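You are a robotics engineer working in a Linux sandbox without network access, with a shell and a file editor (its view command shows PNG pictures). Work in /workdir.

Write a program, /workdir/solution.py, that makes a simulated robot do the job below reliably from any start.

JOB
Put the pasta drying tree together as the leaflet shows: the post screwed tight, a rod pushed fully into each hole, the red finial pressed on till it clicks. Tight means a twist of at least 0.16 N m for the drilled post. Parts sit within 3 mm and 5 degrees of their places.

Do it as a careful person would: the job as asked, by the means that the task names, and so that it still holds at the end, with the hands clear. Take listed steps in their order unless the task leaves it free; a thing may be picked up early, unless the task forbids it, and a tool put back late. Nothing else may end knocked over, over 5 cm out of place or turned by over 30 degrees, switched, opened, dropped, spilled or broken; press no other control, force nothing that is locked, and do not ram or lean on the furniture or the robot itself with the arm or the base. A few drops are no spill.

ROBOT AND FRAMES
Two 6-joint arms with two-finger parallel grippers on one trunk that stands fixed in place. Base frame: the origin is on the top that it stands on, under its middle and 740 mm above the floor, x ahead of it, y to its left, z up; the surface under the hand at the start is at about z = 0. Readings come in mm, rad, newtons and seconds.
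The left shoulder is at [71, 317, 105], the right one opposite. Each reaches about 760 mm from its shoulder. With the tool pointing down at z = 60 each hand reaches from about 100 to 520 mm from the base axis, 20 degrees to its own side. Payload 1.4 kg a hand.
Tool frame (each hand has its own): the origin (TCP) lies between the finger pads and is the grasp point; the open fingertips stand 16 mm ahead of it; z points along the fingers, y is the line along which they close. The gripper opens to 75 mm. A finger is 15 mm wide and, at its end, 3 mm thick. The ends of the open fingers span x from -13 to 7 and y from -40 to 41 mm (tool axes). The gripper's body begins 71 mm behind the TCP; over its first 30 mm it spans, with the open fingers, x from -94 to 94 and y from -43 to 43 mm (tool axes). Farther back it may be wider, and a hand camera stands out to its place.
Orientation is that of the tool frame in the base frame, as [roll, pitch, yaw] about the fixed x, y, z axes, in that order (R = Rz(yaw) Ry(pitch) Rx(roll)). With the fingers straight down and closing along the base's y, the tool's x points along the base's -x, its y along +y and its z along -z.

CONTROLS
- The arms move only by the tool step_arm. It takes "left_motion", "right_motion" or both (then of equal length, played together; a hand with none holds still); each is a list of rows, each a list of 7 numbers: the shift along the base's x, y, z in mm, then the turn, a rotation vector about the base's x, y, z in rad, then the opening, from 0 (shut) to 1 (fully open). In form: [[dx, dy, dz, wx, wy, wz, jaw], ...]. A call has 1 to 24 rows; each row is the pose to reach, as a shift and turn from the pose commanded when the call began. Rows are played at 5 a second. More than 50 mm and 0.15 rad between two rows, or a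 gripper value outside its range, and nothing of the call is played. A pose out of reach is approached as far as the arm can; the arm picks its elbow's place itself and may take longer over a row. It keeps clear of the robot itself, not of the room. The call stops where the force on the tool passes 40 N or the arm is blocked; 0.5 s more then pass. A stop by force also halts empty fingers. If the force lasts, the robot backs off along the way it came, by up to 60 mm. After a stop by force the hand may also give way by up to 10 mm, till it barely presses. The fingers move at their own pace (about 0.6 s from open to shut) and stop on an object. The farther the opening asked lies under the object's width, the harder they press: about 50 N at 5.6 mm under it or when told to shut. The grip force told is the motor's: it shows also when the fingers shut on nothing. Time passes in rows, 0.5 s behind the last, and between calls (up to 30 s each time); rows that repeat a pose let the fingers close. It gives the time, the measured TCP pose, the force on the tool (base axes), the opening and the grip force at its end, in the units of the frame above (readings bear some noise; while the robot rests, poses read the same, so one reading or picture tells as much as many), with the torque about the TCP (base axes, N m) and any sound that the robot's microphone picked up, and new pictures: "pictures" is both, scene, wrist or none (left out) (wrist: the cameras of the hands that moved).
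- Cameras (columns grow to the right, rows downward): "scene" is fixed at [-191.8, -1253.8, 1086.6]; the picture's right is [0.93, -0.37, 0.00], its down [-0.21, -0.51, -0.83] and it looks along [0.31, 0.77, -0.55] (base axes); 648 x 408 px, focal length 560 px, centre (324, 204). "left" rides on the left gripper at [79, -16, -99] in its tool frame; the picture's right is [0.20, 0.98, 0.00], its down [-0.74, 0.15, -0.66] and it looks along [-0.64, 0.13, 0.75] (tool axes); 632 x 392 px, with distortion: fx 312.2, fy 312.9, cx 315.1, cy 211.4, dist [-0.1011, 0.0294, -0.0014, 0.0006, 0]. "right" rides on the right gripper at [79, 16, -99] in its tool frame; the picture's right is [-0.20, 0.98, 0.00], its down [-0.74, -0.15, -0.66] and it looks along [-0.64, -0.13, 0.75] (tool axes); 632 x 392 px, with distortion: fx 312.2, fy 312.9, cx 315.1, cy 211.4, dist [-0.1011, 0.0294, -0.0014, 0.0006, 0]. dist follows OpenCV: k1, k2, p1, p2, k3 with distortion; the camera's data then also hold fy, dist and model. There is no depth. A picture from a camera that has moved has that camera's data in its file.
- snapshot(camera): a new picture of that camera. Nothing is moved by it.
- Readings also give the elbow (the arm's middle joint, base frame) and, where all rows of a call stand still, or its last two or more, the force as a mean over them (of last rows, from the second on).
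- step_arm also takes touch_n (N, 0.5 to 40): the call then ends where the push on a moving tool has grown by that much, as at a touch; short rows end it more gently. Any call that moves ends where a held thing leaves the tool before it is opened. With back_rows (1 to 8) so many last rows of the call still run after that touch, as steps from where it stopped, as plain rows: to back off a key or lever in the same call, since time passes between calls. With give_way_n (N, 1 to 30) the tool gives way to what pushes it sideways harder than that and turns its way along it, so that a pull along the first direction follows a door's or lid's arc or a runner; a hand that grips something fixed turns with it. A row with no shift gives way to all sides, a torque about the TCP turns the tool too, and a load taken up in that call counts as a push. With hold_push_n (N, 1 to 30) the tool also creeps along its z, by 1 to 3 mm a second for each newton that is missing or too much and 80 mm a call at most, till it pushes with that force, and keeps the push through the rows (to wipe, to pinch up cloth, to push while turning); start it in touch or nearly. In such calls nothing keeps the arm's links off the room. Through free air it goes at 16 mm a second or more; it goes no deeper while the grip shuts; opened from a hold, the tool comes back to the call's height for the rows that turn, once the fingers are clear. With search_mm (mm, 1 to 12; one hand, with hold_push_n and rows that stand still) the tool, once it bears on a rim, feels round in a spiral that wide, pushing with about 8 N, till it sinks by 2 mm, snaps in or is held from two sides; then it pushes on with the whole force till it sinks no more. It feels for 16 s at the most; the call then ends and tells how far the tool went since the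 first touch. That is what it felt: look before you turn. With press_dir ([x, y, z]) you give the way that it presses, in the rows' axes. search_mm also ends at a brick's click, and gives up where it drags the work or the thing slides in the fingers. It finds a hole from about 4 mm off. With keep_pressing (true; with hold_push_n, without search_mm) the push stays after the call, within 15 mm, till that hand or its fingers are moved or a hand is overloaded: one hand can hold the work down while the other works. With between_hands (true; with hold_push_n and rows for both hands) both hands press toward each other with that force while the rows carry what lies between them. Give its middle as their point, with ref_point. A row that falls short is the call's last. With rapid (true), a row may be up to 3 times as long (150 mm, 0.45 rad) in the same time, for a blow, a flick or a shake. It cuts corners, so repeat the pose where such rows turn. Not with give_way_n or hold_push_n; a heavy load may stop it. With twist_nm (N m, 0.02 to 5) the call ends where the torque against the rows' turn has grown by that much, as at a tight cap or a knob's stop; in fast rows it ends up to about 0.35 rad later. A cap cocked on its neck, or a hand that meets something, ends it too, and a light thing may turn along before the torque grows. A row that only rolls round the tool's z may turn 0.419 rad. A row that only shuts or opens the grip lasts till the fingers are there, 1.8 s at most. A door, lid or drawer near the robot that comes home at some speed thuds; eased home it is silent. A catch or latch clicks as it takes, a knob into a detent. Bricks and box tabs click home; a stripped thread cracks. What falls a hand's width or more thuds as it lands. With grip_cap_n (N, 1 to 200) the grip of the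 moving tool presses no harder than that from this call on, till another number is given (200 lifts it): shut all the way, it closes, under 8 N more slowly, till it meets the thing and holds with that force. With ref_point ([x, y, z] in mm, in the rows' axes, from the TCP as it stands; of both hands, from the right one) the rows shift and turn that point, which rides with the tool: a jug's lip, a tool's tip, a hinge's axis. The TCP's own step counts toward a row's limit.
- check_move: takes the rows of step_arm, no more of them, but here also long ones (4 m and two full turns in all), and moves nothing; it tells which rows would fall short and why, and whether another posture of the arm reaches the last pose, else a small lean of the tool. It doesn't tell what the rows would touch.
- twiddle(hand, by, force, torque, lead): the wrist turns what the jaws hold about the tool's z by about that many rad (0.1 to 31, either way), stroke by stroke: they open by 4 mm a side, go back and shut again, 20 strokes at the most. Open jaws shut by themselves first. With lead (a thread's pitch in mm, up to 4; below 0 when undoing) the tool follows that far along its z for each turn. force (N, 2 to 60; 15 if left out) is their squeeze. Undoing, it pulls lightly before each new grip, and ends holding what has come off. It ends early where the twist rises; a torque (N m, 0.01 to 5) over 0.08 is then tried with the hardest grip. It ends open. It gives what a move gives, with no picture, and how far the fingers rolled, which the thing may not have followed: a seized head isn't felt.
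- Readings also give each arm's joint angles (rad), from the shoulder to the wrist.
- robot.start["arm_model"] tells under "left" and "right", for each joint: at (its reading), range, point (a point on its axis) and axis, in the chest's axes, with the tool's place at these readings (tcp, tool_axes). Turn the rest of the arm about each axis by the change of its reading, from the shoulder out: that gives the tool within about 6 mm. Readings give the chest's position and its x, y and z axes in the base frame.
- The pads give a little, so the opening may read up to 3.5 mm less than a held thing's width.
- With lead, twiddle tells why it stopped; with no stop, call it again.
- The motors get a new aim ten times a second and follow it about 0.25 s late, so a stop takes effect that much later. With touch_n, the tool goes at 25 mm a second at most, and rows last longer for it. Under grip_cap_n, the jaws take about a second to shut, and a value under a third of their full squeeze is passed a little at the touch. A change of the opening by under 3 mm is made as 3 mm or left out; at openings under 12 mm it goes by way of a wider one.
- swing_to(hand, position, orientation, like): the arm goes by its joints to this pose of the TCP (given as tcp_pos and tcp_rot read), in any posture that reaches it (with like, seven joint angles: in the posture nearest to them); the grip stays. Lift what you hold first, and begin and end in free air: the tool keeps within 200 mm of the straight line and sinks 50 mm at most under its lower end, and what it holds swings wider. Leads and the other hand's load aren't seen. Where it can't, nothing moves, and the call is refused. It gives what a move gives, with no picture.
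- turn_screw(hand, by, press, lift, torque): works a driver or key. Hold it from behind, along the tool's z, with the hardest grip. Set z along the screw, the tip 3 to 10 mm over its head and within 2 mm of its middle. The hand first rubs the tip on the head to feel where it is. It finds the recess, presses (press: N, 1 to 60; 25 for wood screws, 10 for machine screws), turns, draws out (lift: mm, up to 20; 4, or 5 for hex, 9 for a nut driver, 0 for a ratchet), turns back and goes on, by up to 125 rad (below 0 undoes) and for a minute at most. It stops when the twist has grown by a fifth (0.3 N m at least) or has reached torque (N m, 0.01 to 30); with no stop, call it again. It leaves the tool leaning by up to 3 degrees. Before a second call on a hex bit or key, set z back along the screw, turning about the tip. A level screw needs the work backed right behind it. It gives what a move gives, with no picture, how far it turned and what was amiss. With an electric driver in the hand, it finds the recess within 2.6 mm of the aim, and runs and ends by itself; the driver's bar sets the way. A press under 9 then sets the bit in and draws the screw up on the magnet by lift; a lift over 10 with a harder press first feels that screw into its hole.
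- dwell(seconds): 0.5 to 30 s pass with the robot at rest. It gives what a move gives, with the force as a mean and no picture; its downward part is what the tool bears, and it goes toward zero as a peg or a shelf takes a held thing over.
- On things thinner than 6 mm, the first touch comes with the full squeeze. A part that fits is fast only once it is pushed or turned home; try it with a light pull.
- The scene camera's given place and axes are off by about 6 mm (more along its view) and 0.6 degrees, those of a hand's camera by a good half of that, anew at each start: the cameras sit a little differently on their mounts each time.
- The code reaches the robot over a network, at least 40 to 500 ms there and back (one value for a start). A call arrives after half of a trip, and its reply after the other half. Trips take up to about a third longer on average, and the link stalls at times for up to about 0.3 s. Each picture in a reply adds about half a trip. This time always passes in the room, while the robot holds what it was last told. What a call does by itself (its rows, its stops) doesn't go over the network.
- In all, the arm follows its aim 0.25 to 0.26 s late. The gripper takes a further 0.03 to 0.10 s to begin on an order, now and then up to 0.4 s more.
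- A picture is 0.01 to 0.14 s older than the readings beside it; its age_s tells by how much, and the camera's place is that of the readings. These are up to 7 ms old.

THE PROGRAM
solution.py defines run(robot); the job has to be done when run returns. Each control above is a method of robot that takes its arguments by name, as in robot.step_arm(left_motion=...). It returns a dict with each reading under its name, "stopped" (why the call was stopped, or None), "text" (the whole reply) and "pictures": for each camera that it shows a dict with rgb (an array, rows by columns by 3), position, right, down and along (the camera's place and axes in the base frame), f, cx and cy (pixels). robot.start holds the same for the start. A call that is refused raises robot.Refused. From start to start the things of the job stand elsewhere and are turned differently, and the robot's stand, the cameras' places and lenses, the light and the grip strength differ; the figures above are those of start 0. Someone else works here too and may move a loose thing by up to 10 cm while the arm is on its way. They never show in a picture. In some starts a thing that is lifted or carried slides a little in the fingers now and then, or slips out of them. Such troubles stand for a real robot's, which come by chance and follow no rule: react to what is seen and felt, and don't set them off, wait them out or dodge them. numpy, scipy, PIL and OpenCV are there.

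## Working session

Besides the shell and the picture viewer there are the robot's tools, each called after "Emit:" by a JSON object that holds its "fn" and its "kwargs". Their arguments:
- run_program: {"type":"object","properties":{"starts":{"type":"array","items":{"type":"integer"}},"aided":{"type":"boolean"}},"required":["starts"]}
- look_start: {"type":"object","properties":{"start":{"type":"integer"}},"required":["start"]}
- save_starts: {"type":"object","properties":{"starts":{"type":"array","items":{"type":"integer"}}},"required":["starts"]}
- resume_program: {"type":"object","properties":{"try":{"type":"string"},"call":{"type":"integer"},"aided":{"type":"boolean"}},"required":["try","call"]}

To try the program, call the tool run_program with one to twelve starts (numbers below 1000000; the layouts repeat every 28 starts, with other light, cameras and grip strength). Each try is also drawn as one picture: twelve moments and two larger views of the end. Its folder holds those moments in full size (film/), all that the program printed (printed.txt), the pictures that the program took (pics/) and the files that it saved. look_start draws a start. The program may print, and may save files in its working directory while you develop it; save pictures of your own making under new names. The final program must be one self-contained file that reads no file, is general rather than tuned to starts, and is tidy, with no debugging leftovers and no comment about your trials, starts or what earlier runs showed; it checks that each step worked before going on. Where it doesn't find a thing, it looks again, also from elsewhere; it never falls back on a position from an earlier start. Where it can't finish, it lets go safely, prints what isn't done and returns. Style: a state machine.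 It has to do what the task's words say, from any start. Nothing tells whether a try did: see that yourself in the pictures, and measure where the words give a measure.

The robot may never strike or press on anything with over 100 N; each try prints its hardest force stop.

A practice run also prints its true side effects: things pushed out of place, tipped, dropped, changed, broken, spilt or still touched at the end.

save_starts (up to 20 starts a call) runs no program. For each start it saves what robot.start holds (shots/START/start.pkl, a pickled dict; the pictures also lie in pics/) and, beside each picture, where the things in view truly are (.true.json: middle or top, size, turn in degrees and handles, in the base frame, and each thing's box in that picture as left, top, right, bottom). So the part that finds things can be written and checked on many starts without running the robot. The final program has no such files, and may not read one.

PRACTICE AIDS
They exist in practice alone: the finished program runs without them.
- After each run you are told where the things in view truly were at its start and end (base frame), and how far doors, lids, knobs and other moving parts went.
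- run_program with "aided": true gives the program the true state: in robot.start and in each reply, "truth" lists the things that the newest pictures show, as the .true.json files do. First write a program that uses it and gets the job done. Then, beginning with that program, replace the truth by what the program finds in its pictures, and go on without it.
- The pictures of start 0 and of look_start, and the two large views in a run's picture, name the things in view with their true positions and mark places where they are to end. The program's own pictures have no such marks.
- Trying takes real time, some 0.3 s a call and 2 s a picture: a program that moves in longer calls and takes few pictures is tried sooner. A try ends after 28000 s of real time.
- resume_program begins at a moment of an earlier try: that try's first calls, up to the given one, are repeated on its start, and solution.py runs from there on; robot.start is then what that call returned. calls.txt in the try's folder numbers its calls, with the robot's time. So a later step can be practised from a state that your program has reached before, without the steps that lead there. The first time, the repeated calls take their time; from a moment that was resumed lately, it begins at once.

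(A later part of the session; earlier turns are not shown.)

Emit:
{"fn": "run_program", "kwargs": {"starts": [135,136,138], "aided": false}}

```text
start 135: the program ran to its end; ended at 2043 s after 817 calls; force stops 0; side effects: none; picture: runs/048_start135/film.png
truly, at the start (base frame, mm): pasta tree foot middle [316.0, 214.0, 20.0], turned -115.0 degrees; beech rod middle [352.0, 426.0, 24.0], turned 8.0 degrees; beech rod middle [345.0, 470.0, 24.0], turned 8.0 degrees; beech rod middle [339.0, 515.0, 24.0], turned 8.0 degrees; beech rod middle [332.0, 559.0, 24.0], turned 8.0 degrees; beech rod middle [326.0, 604.0, 24.0], turned 8.0 degrees; beech rod middle [385.0, -71.0, 14.0], turned -3.0 degrees; beech rod middle [326.0, -135.0, 24.0], turned 2.0 degrees; beech rod middle [327.0, -180.0, 24.0], turned 2.0 degrees; beech rod middle [328.0, -225.0, 24.0], turned 2.0 degrees; drilled post middle [366.0, -23.0, 35.0], turned -88.0 degrees; red finial middle [284.0, 363.0, 18.0], turned -91.0 degrees; right rod board middle [365.0, -118.0, 18.0], turned -88.0 degrees; yellow t-shirt middle [598.0, 199.0, 32.0], its own corners (two of the hem, then the upper outer ends) [[519.0, 195.0, 1.0], [591.0, 203.0, 1.0], [647.0, 101.0, 1.0], [543.0, 276.0, 1.0]], the middle of its top edge [682.0, 177.0, 5.0], 21% lying open; left rod board middle [377.0, 530.0, 12.0], turned -82.0 degrees; pasta tree leaflet middle [675.0, -151.0, 133.0], turned -92.0 degrees
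truly, at the end (base frame, mm): pasta tree foot middle [325.0, 176.0, 20.0], turned -69.0 degrees; beech rod middle [346.0, 105.0, 136.0], turned 106.0 degrees; beech rod middle [387.0, 135.0, 154.0], turned 146.0 degrees; beech rod middle [399.0, 187.0, 172.0], turned -172.0 degrees; beech rod middle [377.0, 229.0, 190.0], turned -134.0 degrees; beech rod middle [330.0, 250.0, 208.0], turned 86.0 degrees; beech rod middle [295.0, 107.0, 278.0], turned -113.0 degrees; beech rod middle [281.0, 236.0, 226.0], turned 127.0 degrees; beech rod middle [253.0, 194.0, 244.0], turned 167.0 degrees; beech rod middle [258.0, 144.0, 262.0], turned -154.0 degrees; drilled post middle [325.0, 176.0, 168.0], turned 16.0 degrees; red finial middle [325.0, 176.0, 317.0], turned -87.0 degrees; left rod board middle [378.0, 526.0, 12.0], turned -81.0 degrees; right rod board middle [366.0, -118.0, 18.0], turned -89.0 degrees
Trouble at 1763 s with 8 rods in: the tree isn't where it was.
The tree is put together.

start 136: the program ran to its end; ended at 2029 s after 813 calls; force stops 0; side effects: none; picture: runs/048_start136/film.png
truly, at the start (base frame, mm): pasta tree foot middle [321.0, 245.0, 20.0], turned 102.0 degrees; beech rod middle [348.0, 453.0, 24.0], turned 2.0 degrees; beech rod middle [346.0, 498.0, 24.0], turned 2.0 degrees; beech rod middle [345.0, 543.0, 24.0], turned 2.0 degrees; beech rod middle [344.0, 588.0, 24.0], turned 2.0 degrees; beech rod middle [471.0, 598.0, 14.0], turned -89.0 degrees; beech rod middle [348.0, -96.0, 24.0], turned 0.0 degrees; beech rod middle [348.0, -141.0, 24.0], turned 0.0 degrees; beech rod middle [441.0, -181.0, 21.0], turned 7.0 degrees; beech rod middle [348.0, -231.0, 24.0], turned 0.0 degrees; drilled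 post middle [391.0, -29.0, 35.0], turned -90.0 degrees; red finial middle [600.0, 427.0, 18.0], turned 93.0 degrees; left rod board middle [385.0, 553.0, 12.0], turned -88.0 degrees; right rod board middle [388.0, -125.0, 18.0], turned -90.0 degrees; pasta tree leaflet middle [680.0, -180.0, 133.0], turned -90.0 degrees; juicing auger middle [490.0, -315.0, -157.0], turned -90.0 degrees
truly, at the end (base frame, mm): pasta tree foot middle [342.0, 172.0, 20.0], turned 159.0 degrees; beech rod middle [414.0, 189.0, 172.0], turned -167.0 degrees; beech rod middle [277.0, 135.0, 262.0], turned 29.0 degrees; beech rod middle [341.0, 246.0, 208.0], turned 91.0 degrees; beech rod middle [292.0, 227.0, 226.0], turned 133.0 degrees; beech rod middle [319.0, 101.0, 280.0], turned 72.0 degrees; beech rod middle [268.0, 182.0, 244.0], turned 172.0 degrees; drilled post middle [342.0, 172.0, 168.0], turned 21.0 degrees; red finial middle [342.0, 172.0, 317.0], turned -77.0 degrees; left rod board middle [385.0, 551.0, 12.0], turned -88.0 degrees
The tree is put together.

start 138: the program ran to its end; ended at 2526 s after 1052 calls; force stops 0; side effects: none; picture: runs/048_start138/film.png
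truly, at the start (base frame, mm): pasta tree foot middle [368.0, 217.0, 20.0], turned -135.0 degrees; beech rod middle [356.0, 409.0, 24.0], turned -4.0 degrees; beech rod middle [359.0, 454.0, 24.0], turned -4.0 degrees; beech rod middle [362.0, 499.0, 24.0], turned -4.0 degrees; beech rod middle [365.0, 544.0, 24.0], turned -4.0 degrees; beech rod middle [456.0, 610.0, 14.0], turned 4.0 degrees; beech rod middle [352.0, -102.0, 24.0], turned -3.0 degrees; beech rod middle [350.0, -147.0, 24.0], turned -3.0 degrees; beech rod middle [347.0, -192.0, 24.0], turned -3.0 degrees; beech rod middle [312.0, -233.0, 22.0], turned 178.0 degrees; drilled post middle [400.0, -39.0, 35.0], turned -93.0 degrees; red finial middle [539.0, 405.0, 26.0], turned 121.0 degrees; right rod board middle [391.0, -133.0, 18.0], turned -93.0 degrees; left rod board middle [402.0, 506.0, 12.0], turned -94.0 degrees; juicing auger middle [490.0, -315.0, -157.0], turned -90.0 degrees; pasta tree leaflet middle [692.0, -159.0, 133.0], turned -91.0 degrees
truly, at the end (base frame, mm): pasta tree foot middle [352.0, 177.0, 20.0], turned -47.0 degrees; beech rod middle [286.0, 146.0, 262.0], turned 25.0 degrees; beech rod middle [307.0, 236.0, 226.0], turned -52.0 degrees; beech rod middle [280.0, 194.0, 244.0], turned -13.0 degrees; beech rod middle [325.0, 109.0, 280.0], turned 68.0 degrees; beech rod middle [357.0, 251.0, 208.0], turned 86.0 degrees; beech rod middle [426.0, 188.0, 172.0], turned -171.0 degrees; drilled post middle [352.0, 177.0, 168.0], turned 16.0 degrees; red finial middle [352.0, 177.0, 317.0], turned -18.0 degrees; left rod board middle [407.0, 487.0, 12.0], turned -98.0 degrees; right rod board middle [391.0, -132.0, 18.0], turned -94.0 degrees
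Trouble at 600 s with 0 rods in: the rod isn't where it was.
Trouble at 629 s with 0 rods in: the rod isn't where it was.
Trouble at 662 s with 0 rods in: the rod isn't where it was.
Trouble at 692 s with 0 rods in: the rod isn't where it was.
Trouble at 1296 s with 4 rods in: the grip is of no use.
Trouble at 1480 s with 5 rods in: the rod isn't where it was.
Trouble at 1565 s with 5 rods in: the right hand missed the rod.
Trouble at 1618 s with 5 rods in: the rod isn't seen in the left hand.
Trouble at 1667 s with 5 rods in: the rod isn't seen in the left hand.
The tree is put together.
```

```bash
cd /workdir && cat dev/judge.py && python3 dev/judge.py <<'E'
truly, at the end (base frame, mm): pasta tree foot middle [325.0, 176.0, 20.0], turned -69.0 degrees; beech rod middle [346.0, 105.0, 136.0], turned 106.0 degrees; beech rod middle [387.0, 135.0, 154.0], turned 146.0 degrees; beech rod middle [399.0, 187.0, 172.0], turned -172.0 degrees; beech rod middle [377.0, 229.0, 190.0], turned -134.0 degrees; beech rod middle [330.0, 250.0, 208.0], turned 86.0 degrees; beech rod middle [295.0, 107.0, 278.0], turned -113.0 degrees; beech rod middle [281.0, 236.0, 226.0], turned 127.0 degrees; beech rod middle [253.0, 194.0, 244.0], turned 167.0 degrees; beech rod middle [258.0, 144.0, 262.0], turned -154.0 degrees; drilled post middle [325.0, 176.0, 168.0], turned 16.0 degrees; red finial middle [325.0, 176.0, 317.0], turned -87.0 degrees; left rod board middle [378.0, 526.0, 12.0], turned -81.0 degrees; right rod board middle [366.0, -118.0, 18.0], turned -89.0 degrees
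truly, at the end (base frame, mm): pasta tree foot middle [342.0, 172.0, 20.0], turned 159.0 degrees; beech rod middle [414.0, 189.0, 172.0], turned -167.0 degrees; beech rod middle [277.0, 135.0, 262.0], turned 29.0 degrees; beech rod middle [341.0, 246.0, 208.0], turned 91.0 degrees; beech rod middle [292.0, 227.0, 226.0], turned 133.0 degrees; beech rod middle [319.0, 101.0, 280.0], turned 72.0 degrees; beech rod middle [268.0, 182.0, 244.0], turned 172.0 degrees; drilled post middle [342.0, 172.0, 168.0], turned 21.0 degrees; red finial middle [342.0, 172.0, 317.0], turned -77.0 degrees; left rod board middle [385.0, 551.0, 12.0], turned -88.0 degrees
truly, at the end (base frame, mm): pasta tree foot middle [352.0, 177.0, 20.0], turned -47.0 degrees; beech rod middle [286.0, 146.0, 262.0], turned 25.0 degrees; beech rod middle [307.0, 236.0, 226.0], turned -52.0 degrees; beech rod middle [280.0, 194.0, 244.0], turned -13.0 degrees; beech rod middle [325.0, 109.0, 280.0], turned 68.0 degrees; beech rod middle [357.0, 251.0, 208.0], turned 86.0 degrees; beech rod middle [426.0, 188.0, 172.0], turned -171.0 degrees; drilled post middle [352.0, 177.0, 168.0], turned 16.0 degrees; red finial middle [352.0, 177.0, 317.0], turned -18.0 degrees; left rod board middle [407.0, 487.0, 12.0], turned -98.0 degrees; right rod board middle [391.0, -132.0, 18.0], turned -94.0 degrees
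E
```

```text
"""judge.py: paste 'truly, at the end' lines on stdin."""
import re,sys,numpy as np
for line in sys.stdin:
    T=[(n.strip(),np.array(eval(p)),float(y)) for n,p,y in re.findall(r'([a-z -]+) middle (\[[^]]*\]), turned (-?[\d.]+)',line)]
    if not T:continue
    post=[t for t in T if 'post' in t[0]][0];out=[]
    for n,p,y in sorted([t for t in T if t[0]=='beech rod'],key=lambda t:t[1][2]):
        k=round((p[2]-136)/18);a=np.radians(post[2]-90+40*k);d=p[:2]-post[1][:2]
        out.append('%d:r%+.0f s%+.0f z%+.0f y%+.0f'%(k,d@[np.cos(a),np.sin(a)]-74,d@[-np.sin(a),np.cos(a)],p[2]-136-18*k,(y-np.degrees(a)+90)%180-90))
    print(len(out),'|'.join(out),'post z',post[1][2],'finial',[t[1]-post[1] for t in T if 'finial' in t[0]])
9 0:r+0 s+1 z+0 y+0|1:r+0 s+1 z+0 y+0|2:r+1 s+3 z+0 y+2|3:r+0 s-1 z+0 y+0|4:r+0 s+0 z+0 y+0|5:r+0 s+0 z+0 y+1|6:r+0 s-0 z+0 y+1|7:r+0 s-1 z+0 y+0|8:r+1 s+1 z-2 y+1 post z 168.0 finial [array([  0.,   0., 149.])]
6 2:r-0 s+3 z+0 y+2|4:r+0 s-0 z+0 y+0|5:r+0 s+2 z+0 y+2|6:r+1 s+2 z+0 y+1|7:r+1 s-2 z+0 y-2|8:r+1 s+1 z+0 y+1 post z 168.0 finial [array([  0.,   0., 149.])]
6 2:r+1 s+3 z+0 y+3|4:r+0 s+0 z+0 y+0|5:r+0 s+2 z+0 y+2|6:r-0 s+1 z+0 y+1|7:r-1 s-1 z+0 y-1|8:r-1 s+3 z+0 y+2 post z 168.0 finial [array([  0.,   0., 149.])]
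```

View /workdir/runs/048_start135/film.png

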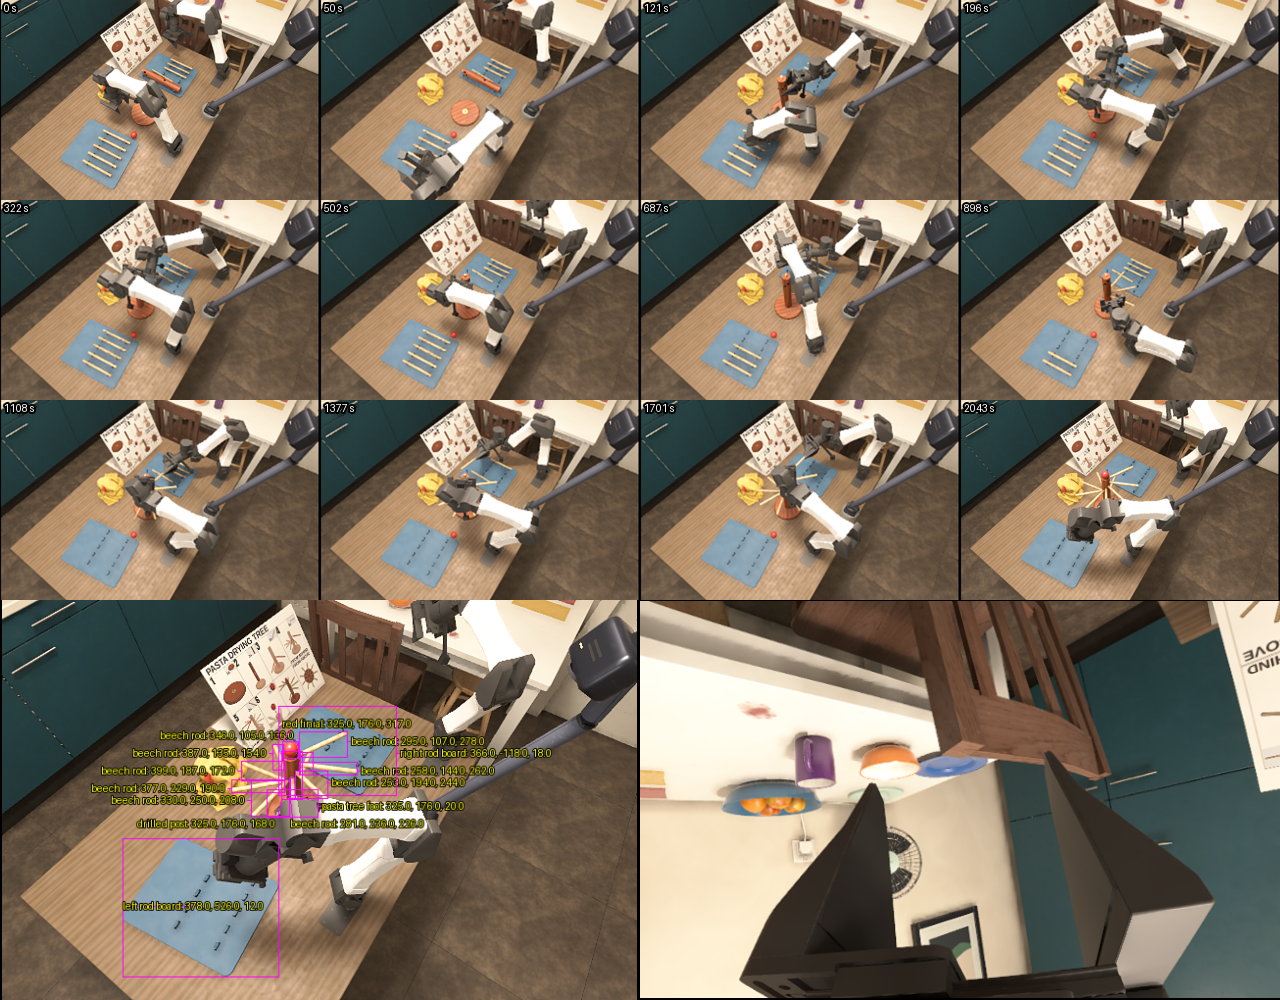

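```bash
cd /workdir && sed -n 260,686p src/i_job.py
```

```text
            self.setback("no rod is within reach")
            self.shift_tree(1.5, self.to_site(40))
            return self.fetch_rod
        _, T, self.rods, hand, grasp = min(plans, key=lambda plan: plan[0])
        self.last_seen = T[:3, 3]
        self.pick(hand, Body(ROD, T, [4, 1.5, 4, 0.01, 0.04, 0]), ROD, grasp)
        return self.turn_tree if self.setbacks[self.stage()] else self.pass_rod

    def pass_over(self, giver, offer, then):
        meeting = self.plan_meeting(giver, offer)
        if meeting is None:
            return self.grip_afresh
        self.hand_over(giver, *meeting)
        return then

    def pass_rod(self):
        """Passes the rod from hand to hand till the pusher has it lengthwise."""
        giver, random = self.carrier(ROD), self.world.random
        for grip in self.arms[giver].grip @ [np.eye(4), FLIP]:
            if giver == self.pusher and fit_to_push(grip):
                self.arms[giver].carry(ROD, grip)
                return self.hold_post

        def offer():
            end = FLIP if random.random() < 0.5 else np.eye(4)
            if giver == self.holder or random.random() < 0.5:
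                grasp = lengthwise(random.uniform(0, 2 * np.pi))
            else:
                T = crosswise(random.choice([-60, 60]), random.uniform(0, 2 * np.pi), random.uniform(-0.5, 0.5), 4)
                grasp = Grasp(0.0, T, -50 * EZ, ROD_JAW)
            return grasp._replace(T=end @ grasp.T, cost=0.5 * abs((grip @ end @ grasp.T)[1, 1]))

        return self.pass_over(giver, offer, self.pass_rod)

    def hold_post(self):
        grip = self.arms[self.pusher].grip if self.proud is None else inv(lengthwise(0, LONG_TAIL).T)
        self.allowed, place, self.around = self.plan_push(self.post, grip)
        #: V > 1 and say('  plan', self.allowed, np.array(place or 0), self.around, 'hole', heading((self.post @ hole_frame(self.filled))[:3, 2]) / DEG)
        if not self.allowed:
            raise Trouble("the next hole is out of reach")
        palm = self.world.body(self.holder, ik(self.holder, on_post(self.post, *place)), POST_JAW, NOTHING)
        if self.world.gaps(self.pusher, self.arms[self.pusher].q, other=palm, things={}, floor=0) < 25:
            self.stand_aside(self.pusher)
        self.grip_post(self.holder, *place)
        return self.start_rod if self.proud is None else self.regrip_rod

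    def rod_grip(self, hand, view):
        """The pose in tool axes of the rod that a hand holds lengthwise."""
        arm = self.arms[hand]
        arm.carry(ROD, rod_swing(view, arm.pose, rod_ends(arm.grip)[0]) @ arm.grip)
        rod = self.in_hand(hand)
        fit_together([rod, trusted(view)], (16, 7, 3, 1.5))
        grip = inv(arm.pose) @ rod.T
        if not (rod.plain(0.5) and fit_to_push(grip)):
            arm.carry(ROD, grip)
            raise Trouble("the rod has turned in the fingers")
        return grip

    def start_rod(self):
        """Sets the rod's tip into the mouth of the next hole."""
        hand, k = self.pusher, self.filled
        arm, grips, gaping = self.arms[hand], [], []
        ready = seated_rod(k, HOLE_DEPTH) @ pose(rot(EZ * self.around))

        def measure():
            view, bodies = self.look(hand), self.tree_bodies(0.03)
            if hand not in self.rig.touching:
                grips.append(self.rod_grip(hand, view))
            camera = trusted(view)
            camera.views[0].screens = view.screens + ROD.capsules(arm.pose @ grips[-1])
            fit_together(bodies + [camera], (10, 6, 3, 2, 1.5, 1))
            if not bodies[0].plain():
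                raise Trouble("the next hole isn't seen")
            gaping.append(gapes(view, bodies[0].T @ hole_frame(k)))
            #: V > 2 and say('   tip in tool', rod_ends(grips[-1])[0], 'hole', apply(bodies[0].T, hole_mouth(k)), heading((bodies[0].T @ hole_frame(k))[:3, 2]) / DEG)
            return bodies[0].T @ ready @ inv(grips[-1]), (bodies[0].T @ ready)[:3, 2], rod_ends(grips[-1])[0]

        self.go(hand, self.world.reach(hand, self.post @ ready @ pose(p=25 * EZ) @ inv(arm.grip), 0.02), floor=35)
        aligned, out, tip = self.enter(hand, measure, (2.0, 1.2, 0.3))
        if gaping[-1]:
            raise Trouble("the rod's tip is beside the hole")
        self.entry = aligned[:3, :3], out, tip, FREE_DEPTH
        return self.push_rod

    def regrip_rod(self):
        """Takes a fresh grip on a rod that sticks half way, with its end close to the palm."""
        hand, grasp = self.pusher, lengthwise(self.around, LONG_TAIL)
        grasp = grasp._replace(back=grasp.back * 0.95)
        T = self.post @ seated_rod(self.filled, self.proud)
        self.go(hand, self.world.reach(hand, T @ grasp.T @ pose(p=grasp.back), 0.0), grasp.jaw, floor=35)
        seated = self.see_rod(self.look(hand))[1]
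        T = T if seated is None else seated @ pose(p=self.proud * EZ)
        self.close_on(hand, ROD, T @ grasp.T, grasp)
        tool = self.arms[hand].pose
        self.entry = tool[:3, :3], T[:3, 2], apply(inv(tool), rod_ends(T)[0]), HOLE_DEPTH - self.proud
        self.needed += 5
        return self.push_rod

    def push_rod(self):
        """Pushes the rod against the holder, harder and harder till it moves and then till it stops.

        Twisting it to and fro eases it in. Near the bottom of the hole that could work it loose, so there it goes straight."""
        pusher, holder, patient = self.arms[self.pusher], self.arms[self.holder], self.setbacks[self.stage()] < 3
        axes, out, tip, first = self.entry
        held, point = holder.q, apply(inv(holder.pose) @ pusher.pose, tip)
        axes, out = holder.pose[:3, :3].T @ axes, out @ holder.pose[:3, :3]
        force, depth, sliding = 8.0, first, None if self.proud is None else self.needed
        twisting, near_bottom = depth < HOLE_DEPTH - 13, HOLE_DEPTH - (5.5 if patient else 2.0)

        def pushes(push, twist=0.0):
            twisted, way = rot(out * twist) @ axes, holder.pose[:3, :3] @ out
            q = ik(self.pusher, holder.pose @ pose(twisted, point - out * (depth - first) - twisted @ tip))
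            if q is None:
                raise Trouble("the rod is out of reach")
            return {self.pusher: (q, -way * push, tip), self.holder: (held, way * push * HOLDER_SHARE, point)}

        for _ in range(30):
            self.rig.jiggle([pushes(force if row in (4, 8) else min(force, self.allowed), side * ROD_TWIST * twisting)
                             for row, side in enumerate((0, 0, 1, 1, -1, -1, 1, 1, -1, -1, 0))])
            tool, way = inv(holder.pose) @ pusher.pose, holder.pose[:3, :3] @ out
            astray = norm(across(tool[:3, 3] + axes @ tip - point, out))
            #: LOG.append('%.0f%s%.0f' % (force, ':' if twisting else '=', first + (point - apply(tool, tip)) @ out) + ('(%.0f)' % astray) * int(astray > 4) + ('[%.1f]' % (pusher.force @ way)) * int(pusher.force @ way < 2))
            if astray > 15:
                break
            gain = first + (point - apply(tool, tip)) @ out - depth
            depth += gain
            if patient and not sliding and gain > 3 and pusher.force @ way < SLACK_FORCE:
                #: say('  push', *LOG); LOG.clear()
                self.rig.lean(pushes(0.0))
                self.slide(self.pusher, shifted(pusher.pose, (depth + 20) * way), 0.2)
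                raise Trouble("the rod has no hold in its hole")
            if sliding or depth > first + 7:
                sliding = self.needed = force if gain > 1.2 or not sliding else sliding
                self.proud, pusher.grasp = max(HOLE_DEPTH - depth, 0), lengthwise(0, LONG_TAIL)
                pusher.carry()
            utmost = min(1.4 * self.allowed, HARDEST_HEAVE) if sliding else self.allowed
            home = depth > HOLE_DEPTH - 4 and force >= sliding + 6
            stuck = gain < 0.5 and force >= utmost and (twisting or depth > near_bottom)
            if home or stuck or depth > HOLE_DEPTH + 6:
                break
            twisting = depth < (near_bottom if gain < 1.2 and not twisting else HOLE_DEPTH - 13)
            if gain < 7:
                force = min(force + 3, utmost)
        #: say('  push', *LOG, 'H', (holder.pose - fk(self.holder, held))[:3, 3]); LOG.clear()
        if not sliding:
            self.rig.lean(pushes(3.0))
            raise Trouble("the rod doesn't go in")
        self.rig.relax(*HANDS)
        self.let_go(self.pusher)
        self.withdraw(self.pusher)
        self.let_go(self.holder)
        return self.check_rod

    def see_rod(self, view):
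        """Fits the tree with the rod that sticks in the next hole.

        Returns the post's pose, the rod's as if it were home, and how far it stands out; None for what doesn't show."""
        bodies, halfway = self.tree_bodies(), 14.0
        rod = Body(ROD_SIDES, self.post @ seated_rod(self.filled, halfway), [0.3, 0.3, 0, 0.03, 0.03, 0], -EZ * 74, carrier=bodies[0])
        fit_together(bodies + [rod, trusted(view)], (12, 6, 3, 2, 1.5))
        if not bodies[0].plain(0.5):
            raise Trouble("the tree isn't where it was")
        if gapes(view, bodies[0].T @ hole_frame(self.filled)):
            return bodies[0].T, None, None
        screens = view.screens + [c for body in bodies for c in body.part.capsules(body.T)]
        points, normal, offset, distinct = end_offsets(view, rod.T, 20, screens)
        slides, proud = np.arange(-60, 61), None
        if rod.plain(0.4, 10) and (distinct > 0.5).any():
            moves = (view.project(points[0] + np.outer(slides, rod.T[:3, 2])) - view.project(points[0])) @ normal[0]
            proud = halfway + np.interp(offset[0], moves, slides)
        return bodies[0].T, backed(rod.T, halfway), proud

    def look_across(self, rod, rise):
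        return self.look_at(self.pusher, apply(rod, np.outer([-80, 75, 90, 105], EZ)), 200,
                            lambda o: 3 * abs(o @ rod[:3, 2]) + 2 * abs(elevation(o) - rise), ["rod", "post"])

    def check_rod(self):
        """Looks from the side at how far the rod stands out, till two looks, or one and the push, agree on whether it is home."""
        self.place_tree(self.post)
        T = self.post @ seated_rod(self.filled, self.proud)
        told, misses = [self.proud], 0
        for rise in (0.9, 0.4, 1.3, 0.7, 1.1):
            post, seated, proud = self.see_rod(self.look_across(T, rise))
            misses += seated is None
            if misses > 1:
                self.proud, self.rods, self.last_seen = None, [], T[:3, 3]
                raise Trouble("the rod has fallen from its hole")
            told += [] if proud is None or proud < -3.5 else [proud]
            home = np.array(told) < 3.2
            if max(home.sum(), (~home).sum()) > 1 + misses:
                break
        else:
            raise Trouble("the rod's end isn't seen")
        #: say('  rod', _n(self.rig), self.filled, 'needed', self.needed, 'of', self.allowed, 'proud', np.array(told), rise, [round(norm(np.array(t[1])[:2] - p[1][:2]) - 74, 1) for t in last_true(self, 'rod') for p in last_true(self, 'post') if abs(t[1][2] - 136 - 18 * self.filled) < 8])
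        if home.mean() > 0.5:
            self.filled, self.proud = self.filled + 1, None
        else:
            self.proud = np.median(told)
            self.setback("the rod stands out")
        self.place_tree(post)
        return self.next_task() if self.proud is None else self.hold_post

    def retighten(self):
        """Drags the pressed-down foot round once more, in case the work on the rods has eased the thread."""
        hand, plan = self.best_stroke(0.6, np.zeros(3))
        self.stand_aside(OTHER[hand])
        self.stroke(hand, plan, 3.0, np.zeros(3))
        self.retightened = True
        self.see_tree(self.look(hand), swing=0.5)
        return self.find_tree

    # The finial

    def fetch_finial(self):
        world = self.world
        if self.finial is None:
            decoys, self.decoys = self.decoys, []
            self.finial, self.decoys = self.search(lambda views: find_ball(views, decoys), self.last_seen).T, decoys
        centre, self.finial = self.finial[:3, 3], None
        hand, self.last_seen = min(HANDS, key=lambda h: norm(centre - ARM_BASE[h]) + 250 * self.reaches[h]), centre
        self.reaches[hand] += 1
        self.stand_aside(OTHER[hand])
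        near = heading(ARM_BASE[hand] - centre) + world.random.normal(0, 0.2)
        ways = [level(near + side) + 0.55 * EZ for side in (-1.3, 0, 1.3)] + [EZ]
        views = [self.look_at(hand, centre + 20 * ring(4), 150, lambda o: 3 * angle(o, way)) for way in ways]
        ball = find_ball(views)
        if ball is None or not ball.plain(0.6, 45):
            self.decoys.append(centre)
            raise Trouble("the finial isn't where it was")
        cameras = [loose(view) for view in views[:-1]] + [trusted(views[-1])]
        fit_together([ball] + cameras, (4, 3, 2))
        T = with_collar([camera.views[0] for camera in cameras], ball.T[:3, 3]).T
        #: say('  finial', T[:3, 3], 'tilt', angle(T[:3, 2], world.up) / DEG, last_true(self, 'finial'))
        grasps, direct = [], self.crowning_pitches(hand)
        for pitch in PITCHES:
            detour = (pitch not in direct) * min(1 + 2 * abs(wrap(pitch - GIVING_PITCH)), 2 + 2 * abs(pitch - UPRIGHT_PITCH))
            for around, skew in itertools.product(np.arange(0, 360, 6) * DEG, np.r_[0, 0, 0, np.arange(-5, 6) * 0.3]):
                grasp = on_finial(*world.random.uniform(-3, 3, 2) * DEG + [around, pitch], skew)
                x, y, z = world.up @ (T @ grasp.T)[:3, :3]
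                if z < -0.6 and abs(y) < 0.3:
                    grasps.append(grasp._replace(cost=detour + abs(x + 0.45) + 3 * abs(y) + 5 * abs(skew)))
        grasp = self.plan_pick(hand, FINIAL, T, grasps, self.neighbours())
        if grasp is None:
            if self.post[1, 3] * SIDE[hand] > 90:
                self.shift_tree(0.2, -45 * SIDE[hand] * EY)
            raise Trouble("the finial is out of reach")
        self.reaches.clear()
        self.pick(hand, Body(FINIAL, T, [2, 2, 2, 0, 0, 0]), FINIAL, grasp)
        return self.pass_finial if abs(grasp.T[2, 1]) < 0.4 else self.grip_afresh

    def pass_finial(self):
        """Passes the finial from hand to hand till one has it by a grip with which it can set it on.

        Such a grip is best taken from a hand that holds it from below."""
        giver, random = self.carrier(FINIAL), self.world.random
        if self.plan_crown(giver, self.arms[giver].grip) is not None:
            return self.set_finial
        pitches = np.r_[self.crowning_pitches(OTHER[giver]), GIVING_PITCH + np.linspace(-0.25, 0.25, 4)]

        def offer():
            pitch = random.choice(pitches)
            return on_finial(random.choice([-1, 1]) * random.normal(np.pi / 2, 0.2), pitch)._replace(cost=3.0 * (pitch < -1))

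        return self.pass_over(giver, offer, self.pass_finial)

    def set_finial(self):
        """Sets the finial on the post's peg. Its place in the hand is measured while the post doesn't hide it.

        One camera tells distance poorly, so later tries aim a little nearer or farther."""
        hand, up = self.carrier(FINIAL), self.world.up
        arm, top, tries = self.arms[hand], EZ * (POST_LENGTH + PEG_LENGTH), collections.deque([-5, 0, 2.5, -2.5, 5])

        def measure():
            finial, bodies = self.in_hand(hand), self.tree_bodies()
            above = (finial.T[:3, 3] - apply(self.post, top)) @ up - COLLAR_END
            if above > 15:
                fit_widely([finial, trusted(self.look(hand))], (6, 3, 2, 1.5, 1), 4 * ring(6) @ frame_along(arm.pose[:3, 1]).T)
                if not finial.plain():
                    raise Trouble("the finial isn't seen in the hand")
                arm.carry(FINIAL, inv(arm.pose) @ finial.T)
                self.slide(hand, shifted(arm.pose, (10 - above) * up))
                tries.rotate(-1)
            fit_widely(bodies + [trusted(self.look(hand))], (10, 6, 3, 2, 1.5, 1), np.outer([-6, 6], up))
            if not bodies[0].plain(0.6, 12):
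                raise Trouble("the post's top isn't seen")
            end, axes = apply(arm.grip, -EZ * COLLAR_END), turn_onto((arm.pose @ arm.grip)[:3, 2], up) @ arm.pose[:3, :3]
            #: V > 1 and say('   finial', tries[0], end, angle(finial.T[:3, 2], up) / DEG, *[t[1:] for t in last_true(self, 'finial', 'post')])
            return pose(axes, apply(bodies[0].T, top) + tries[0] * np.cross(axes[:, 1], up) - axes @ end), up, end

        self.stand_aside(OTHER[hand])
        self.go(hand, self.world.reach(hand, shifted(self.plan_crown(hand, arm.grip), 40 * up)))
        self.enter(hand, measure, (5.0, 4.0, 3.0))
        self.crowned = True
        self.leave(hand, Grasp(0, None, 10 * up @ arm.pose[:3, :3] - 40 * EZ, FINIAL_JAW))
        self.withdraw(hand)
        return self.press_finial

    def see_finial(self, hand):
        """The finial's pose on the peg as this hand sees it, and how far it is from home."""
        bodies = self.tree_bodies()
        finial = Body(FINIAL, self.post @ CROWN @ pose(p=4 * EZ), [1, 1, 6, 0.05, 0.05, 0], carrier=bodies[0])
        fit_together([finial, trusted(self.look(hand)), loose(self.look(OTHER[hand]))] + bodies, (10, 6, 3, 2, 1.5, 1))
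        if bodies[0].plain(0.55) and vote([self.look(OTHER[hand])], apply(finial.T, 8 * ring(8)), red).mean() < 0.2:
            self.crowned, self.last_seen = False, self.post[:3, 3]
        if not (self.crowned and finial.plain() and bodies[0].plain(0.55)):
            raise Trouble("the finial isn't seen on the post")
        #: say('   gap', (inv(bodies[0].T @ CROWN) @ finial.T)[:3, 3], last_true(self, 'finial', 'post'))
        return finial.T, (inv(bodies[0].T @ CROWN) @ finial.T)[2, 3]

    def press_finial(self):
        """Presses on the finial with shut fingertips, harder and harder till it clicks."""
        self.place_tree(self.post)
        up, top = self.world.up, apply(self.post @ CROWN, EZ * (BALL_TOP + 4))
        most, hand, axes, tip = self.plan_press(top)
        #: say('   press', most, hand, tip)
        arm = self.arms[hand]
        self.stand_aside(OTHER[hand])
        self.go(hand, self.world.reach(hand, pose(axes, top + 25 * up - axes @ tip)), 0.0)
        poses = [shifted(arm.pose, -depth * up) for depth in (0, 70, 140)]
        self.go(OTHER[hand], self.watching_place(OTHER[hand], poses, top - np.outer([0, 35, 70], up), 230,
                                                 lambda o: 2 * abs(elevation(o) - 0.1), ["post", "finial"]), OPEN, False)
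        top = apply(self.see_finial(hand)[0], EZ * BALL_TOP)
        arm.bias = np.zeros(6)
        self.rig.creep(hand, pose(axes, top + 3 * up - axes @ tip), up, tip)
        self.rig.touching.add(hand)
        arm.grasp = Grasp(0, None, 25 * up @ axes, 0.0)
        self.rig.press(hand, -4 * up, [-3 * up], tip)
        for force in most * np.r_[np.linspace(0.3, 1, 6), 1.2, 1.4, 1.6]:
            q = ik(hand, pose(axes, top + up * ((apply(arm.pose, tip) - top) @ up) - axes @ tip))
            try:
                self.rig.jiggle([{hand: (q, -push * up, tip)} for push in (force, min(force, most))])
            finally:
                self.heard |= any(sound in self.rig.reply["text"] for sound in ("snap", "click"))
            #: say('   press', force, apply(arm.pose, tip) - top, extra(self.rig.reply))
            if self.heard:
                break
        self.rig.relax(hand)
        self.withdraw(hand)
        gap = self.see_finial(hand)[1]
        self.clicked, self.heard = gap < (2.5 if self.heard else 0.3), False
        if not self.clicked:
            raise Trouble("the finial doesn't click home")
        return self.finish

    # Trouble and the end

    def setback(self, why):
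        print(f"Trouble at {self.rig.reply['time']:.0f} s with {self.filled} rods in: {why}.")
        #: say('  TROUBLE', _n(self.rig), why, [(f.name, f.lineno) for f in traceback.extract_tb(getattr(why, '__traceback__', None))][1:])
        self.setbacks[self.stage()] += 1

    def stage(self):
        return self.standing, self.tight, self.filled, self.crowned

    def step(self, state):
        try:
            state = state()
        except (Trouble, self.rig.robot.Refused) as trouble:
            self.setback(trouble)
            state = self.recover
        return self.give_up if state and self.setbacks[self.stage()] > PATIENCE else state

    def free_hands(self):
        """Eases off, lets go of what isn't carried and backs away."""
        if self.rig.touching:
            self.rig.relax(*self.rig.touching)
        for hand in (self.pusher, self.holder):
            arm = self.arms[hand]
            if arm.part and not arm.holds(arm.part):
                self.last_seen = arm.pose[:3, 3]
                self.post = None if arm.part is POST else self.post
                arm.carry()
            if arm.grasp and not arm.part:
                self.let_go(hand)
            self.withdraw(hand)
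        self.rig.touching.clear()

    def put_back(self):
        for hand, arm in self.arms.items():
            if arm.part:
                self.post = self.post if self.standing else None
                self.lay_down(hand, self.neighbours() + ([wide_berth(self.post, 75)] if self.standing else []))
                self.last_seen = arm.pose[:3, 3]

    def grip_afresh(self):
        self.setback("the grip is of no use")
        self.put_back()
        return self.next_task()

    def recover(self):
        if "meet the other arm" in self.rig.reply["text"]:
            for hand in [hand for hand in HANDS if hand not in self.rig.touching]:
                with contextlib.suppress(Trouble):
                    self.stand_aside(hand)
        self.free_hands()
        for hand in HANDS:
            self.rig.shake_down(hand)
        if self.setbacks[self.stage()] == 4:
            self.put_back()
        return self.survey if self.foot is None else self.find_tree if self.standing else self.next_task()

    def finish(self):
        for hand in HANDS:
            self.stand_aside(hand)
        print("The tree is put together.")

    def give_up(self):
        with contextlib.suppress(Trouble, self.rig.robot.Refused):
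            self.free_hands()
        with contextlib.suppress(Trouble, self.rig.robot.Refused):
            self.put_back()
        for hand in HANDS:
            with contextlib.suppress(Trouble, self.rig.robot.Refused):
                self.stand_aside(hand)
        undone = [("the post isn't screwed tight", not self.tight), (f"{HOLES - self.filled} rods aren't in", self.filled < HOLES),
                  ("the finial isn't pressed on", not self.clicked), ("the hands may not be clear", self.clicked)]
        print("Not done: " + "; ".join(text for text, true in undone if true) + ".")


def run(robot):
    job = Job(robot)
    state = job.survey
    for _ in range(MOST_STEPS):
        state = job.step(state)
        if state is None:
            return
    job.give_up()
```

```bash
cd /workdir && ls runs/048_start135 | head; awk '$0' runs/048_start135/calls.txt | sed -n 680,760p | cut -c1-260; cat dev/t88.py
```

```text
calls.txt
film
film.png
pics
printed.txt
solution.py
680 1661.5 s step_arm
681 1663.5 s step_arm
682 1669.1 s step_arm
683 1673.2 s step_arm
684 1676.9 s step_arm
685 1677.3 s snapshot
686 1677.9 s snapshot
687 1678.5 s snapshot
688 1681.7 s step_arm
689 1683.4 s step_arm
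690 1685.0 s step_arm
691 1687.5 s step_arm
692 1690.8 s step_arm
693 1691.2 s snapshot
694 1694.5 s step_arm
695 1696.2 s step_arm
696 1700.7 s step_arm
697 1701.1 s snapshot
698 1704.4 s step_arm
699 1706.9 s step_arm
700 1709.4 s step_arm
701 1709.8 s snapshot
702 1712.7 s step_arm
703 1715.2 s step_arm
704 1717.7 s step_arm
705 1718.1 s snapshot
706 1721.2 s step_arm
707 1721.6 s snapshot
708 1725.5 s step_arm
709 1729.0 s step_arm
710 1732.5 s step_arm
711 1736.0 s step_arm
712 1739.5 s step_arm
713 1743.0 s step_arm
714 1746.5 s step_arm
715 1750.0 s step_arm
716 1753.5 s step_arm
717 1755.2 s step_arm
718 1757.5 s step_arm
719 1759.2 s step_arm
720 1763.2 s step_arm
721 1763.6 s snapshot
722 1765.8 s step_arm
723 1767.3 s step_arm
724 1769.3 s step_arm
725 1772.2 s step_arm
726 1775.1 s step_arm
727 1779.0 s step_arm
728 1783.4 s step_arm
729 1788.4 s step_arm
730 1788.8 s snapshot
731 1795.0 s step_arm
732 1795.4 s snapshot
733 1817.2 s step_arm
734 1817.5 s snapshot
735 1822.4 s step_arm
736 1826.1 s step_arm
737 1829.8 s step_arm
738 1830.2 s snapshot
739 1832.9 s step_arm
740 1834.6 s step_arm
741 1837.1 s step_arm
742 1839.0 s step_arm
743 1840.7 s step_arm
744 1841.1 s snapshot
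745 1844.4 s step_arm
746 1848.7 s step_arm
747 1853.1 s step_arm
748 1853.5 s snapshot
749 1856.3 s step_arm
750 1856.7 s snapshot
751 1879.3 s step_arm
752 1883.9 s step_arm
753 1884.3 s snapshot
754 1890.8 s step_arm
755 1891.2 s snapshot
756 1894.4 s step_arm
757 1894.7 s snapshot
758 1899.5 s step_arm
759 1899.9 s snapshot
760 1908.9 s step_arm
import sys,glob,os,cv2,json,numpy as np
run=sys.argv[1];F=sorted(glob.glob(f'/workdir/runs/{run}/pics/*.png'),key=lambda f:int(os.path.basename(f).split('_')[0]))
a,b,st=map(int,sys.argv[2:5]);n=int(sys.argv[5]);s=1600/n/632;ims=[]
for f in F[a:b or None:st]:
    im=cv2.resize(cv2.resize(cv2.imread(f),(632,392))[::-1,::-1],None,fx=s,fy=s,interpolation=cv2.INTER_AREA);cv2.putText(im,os.path.basename(f)[:-4],(3,14),0,.5,(0,255,0),2);ims.append(im)
ims+=[0*ims[0]]*(-len(ims)%n);cv2.imwrite('/tmp/a.png',np.vstack([np.hstack(ims[i:i+n]) for i in range(0,len(ims),n)]));print(len(F))
```

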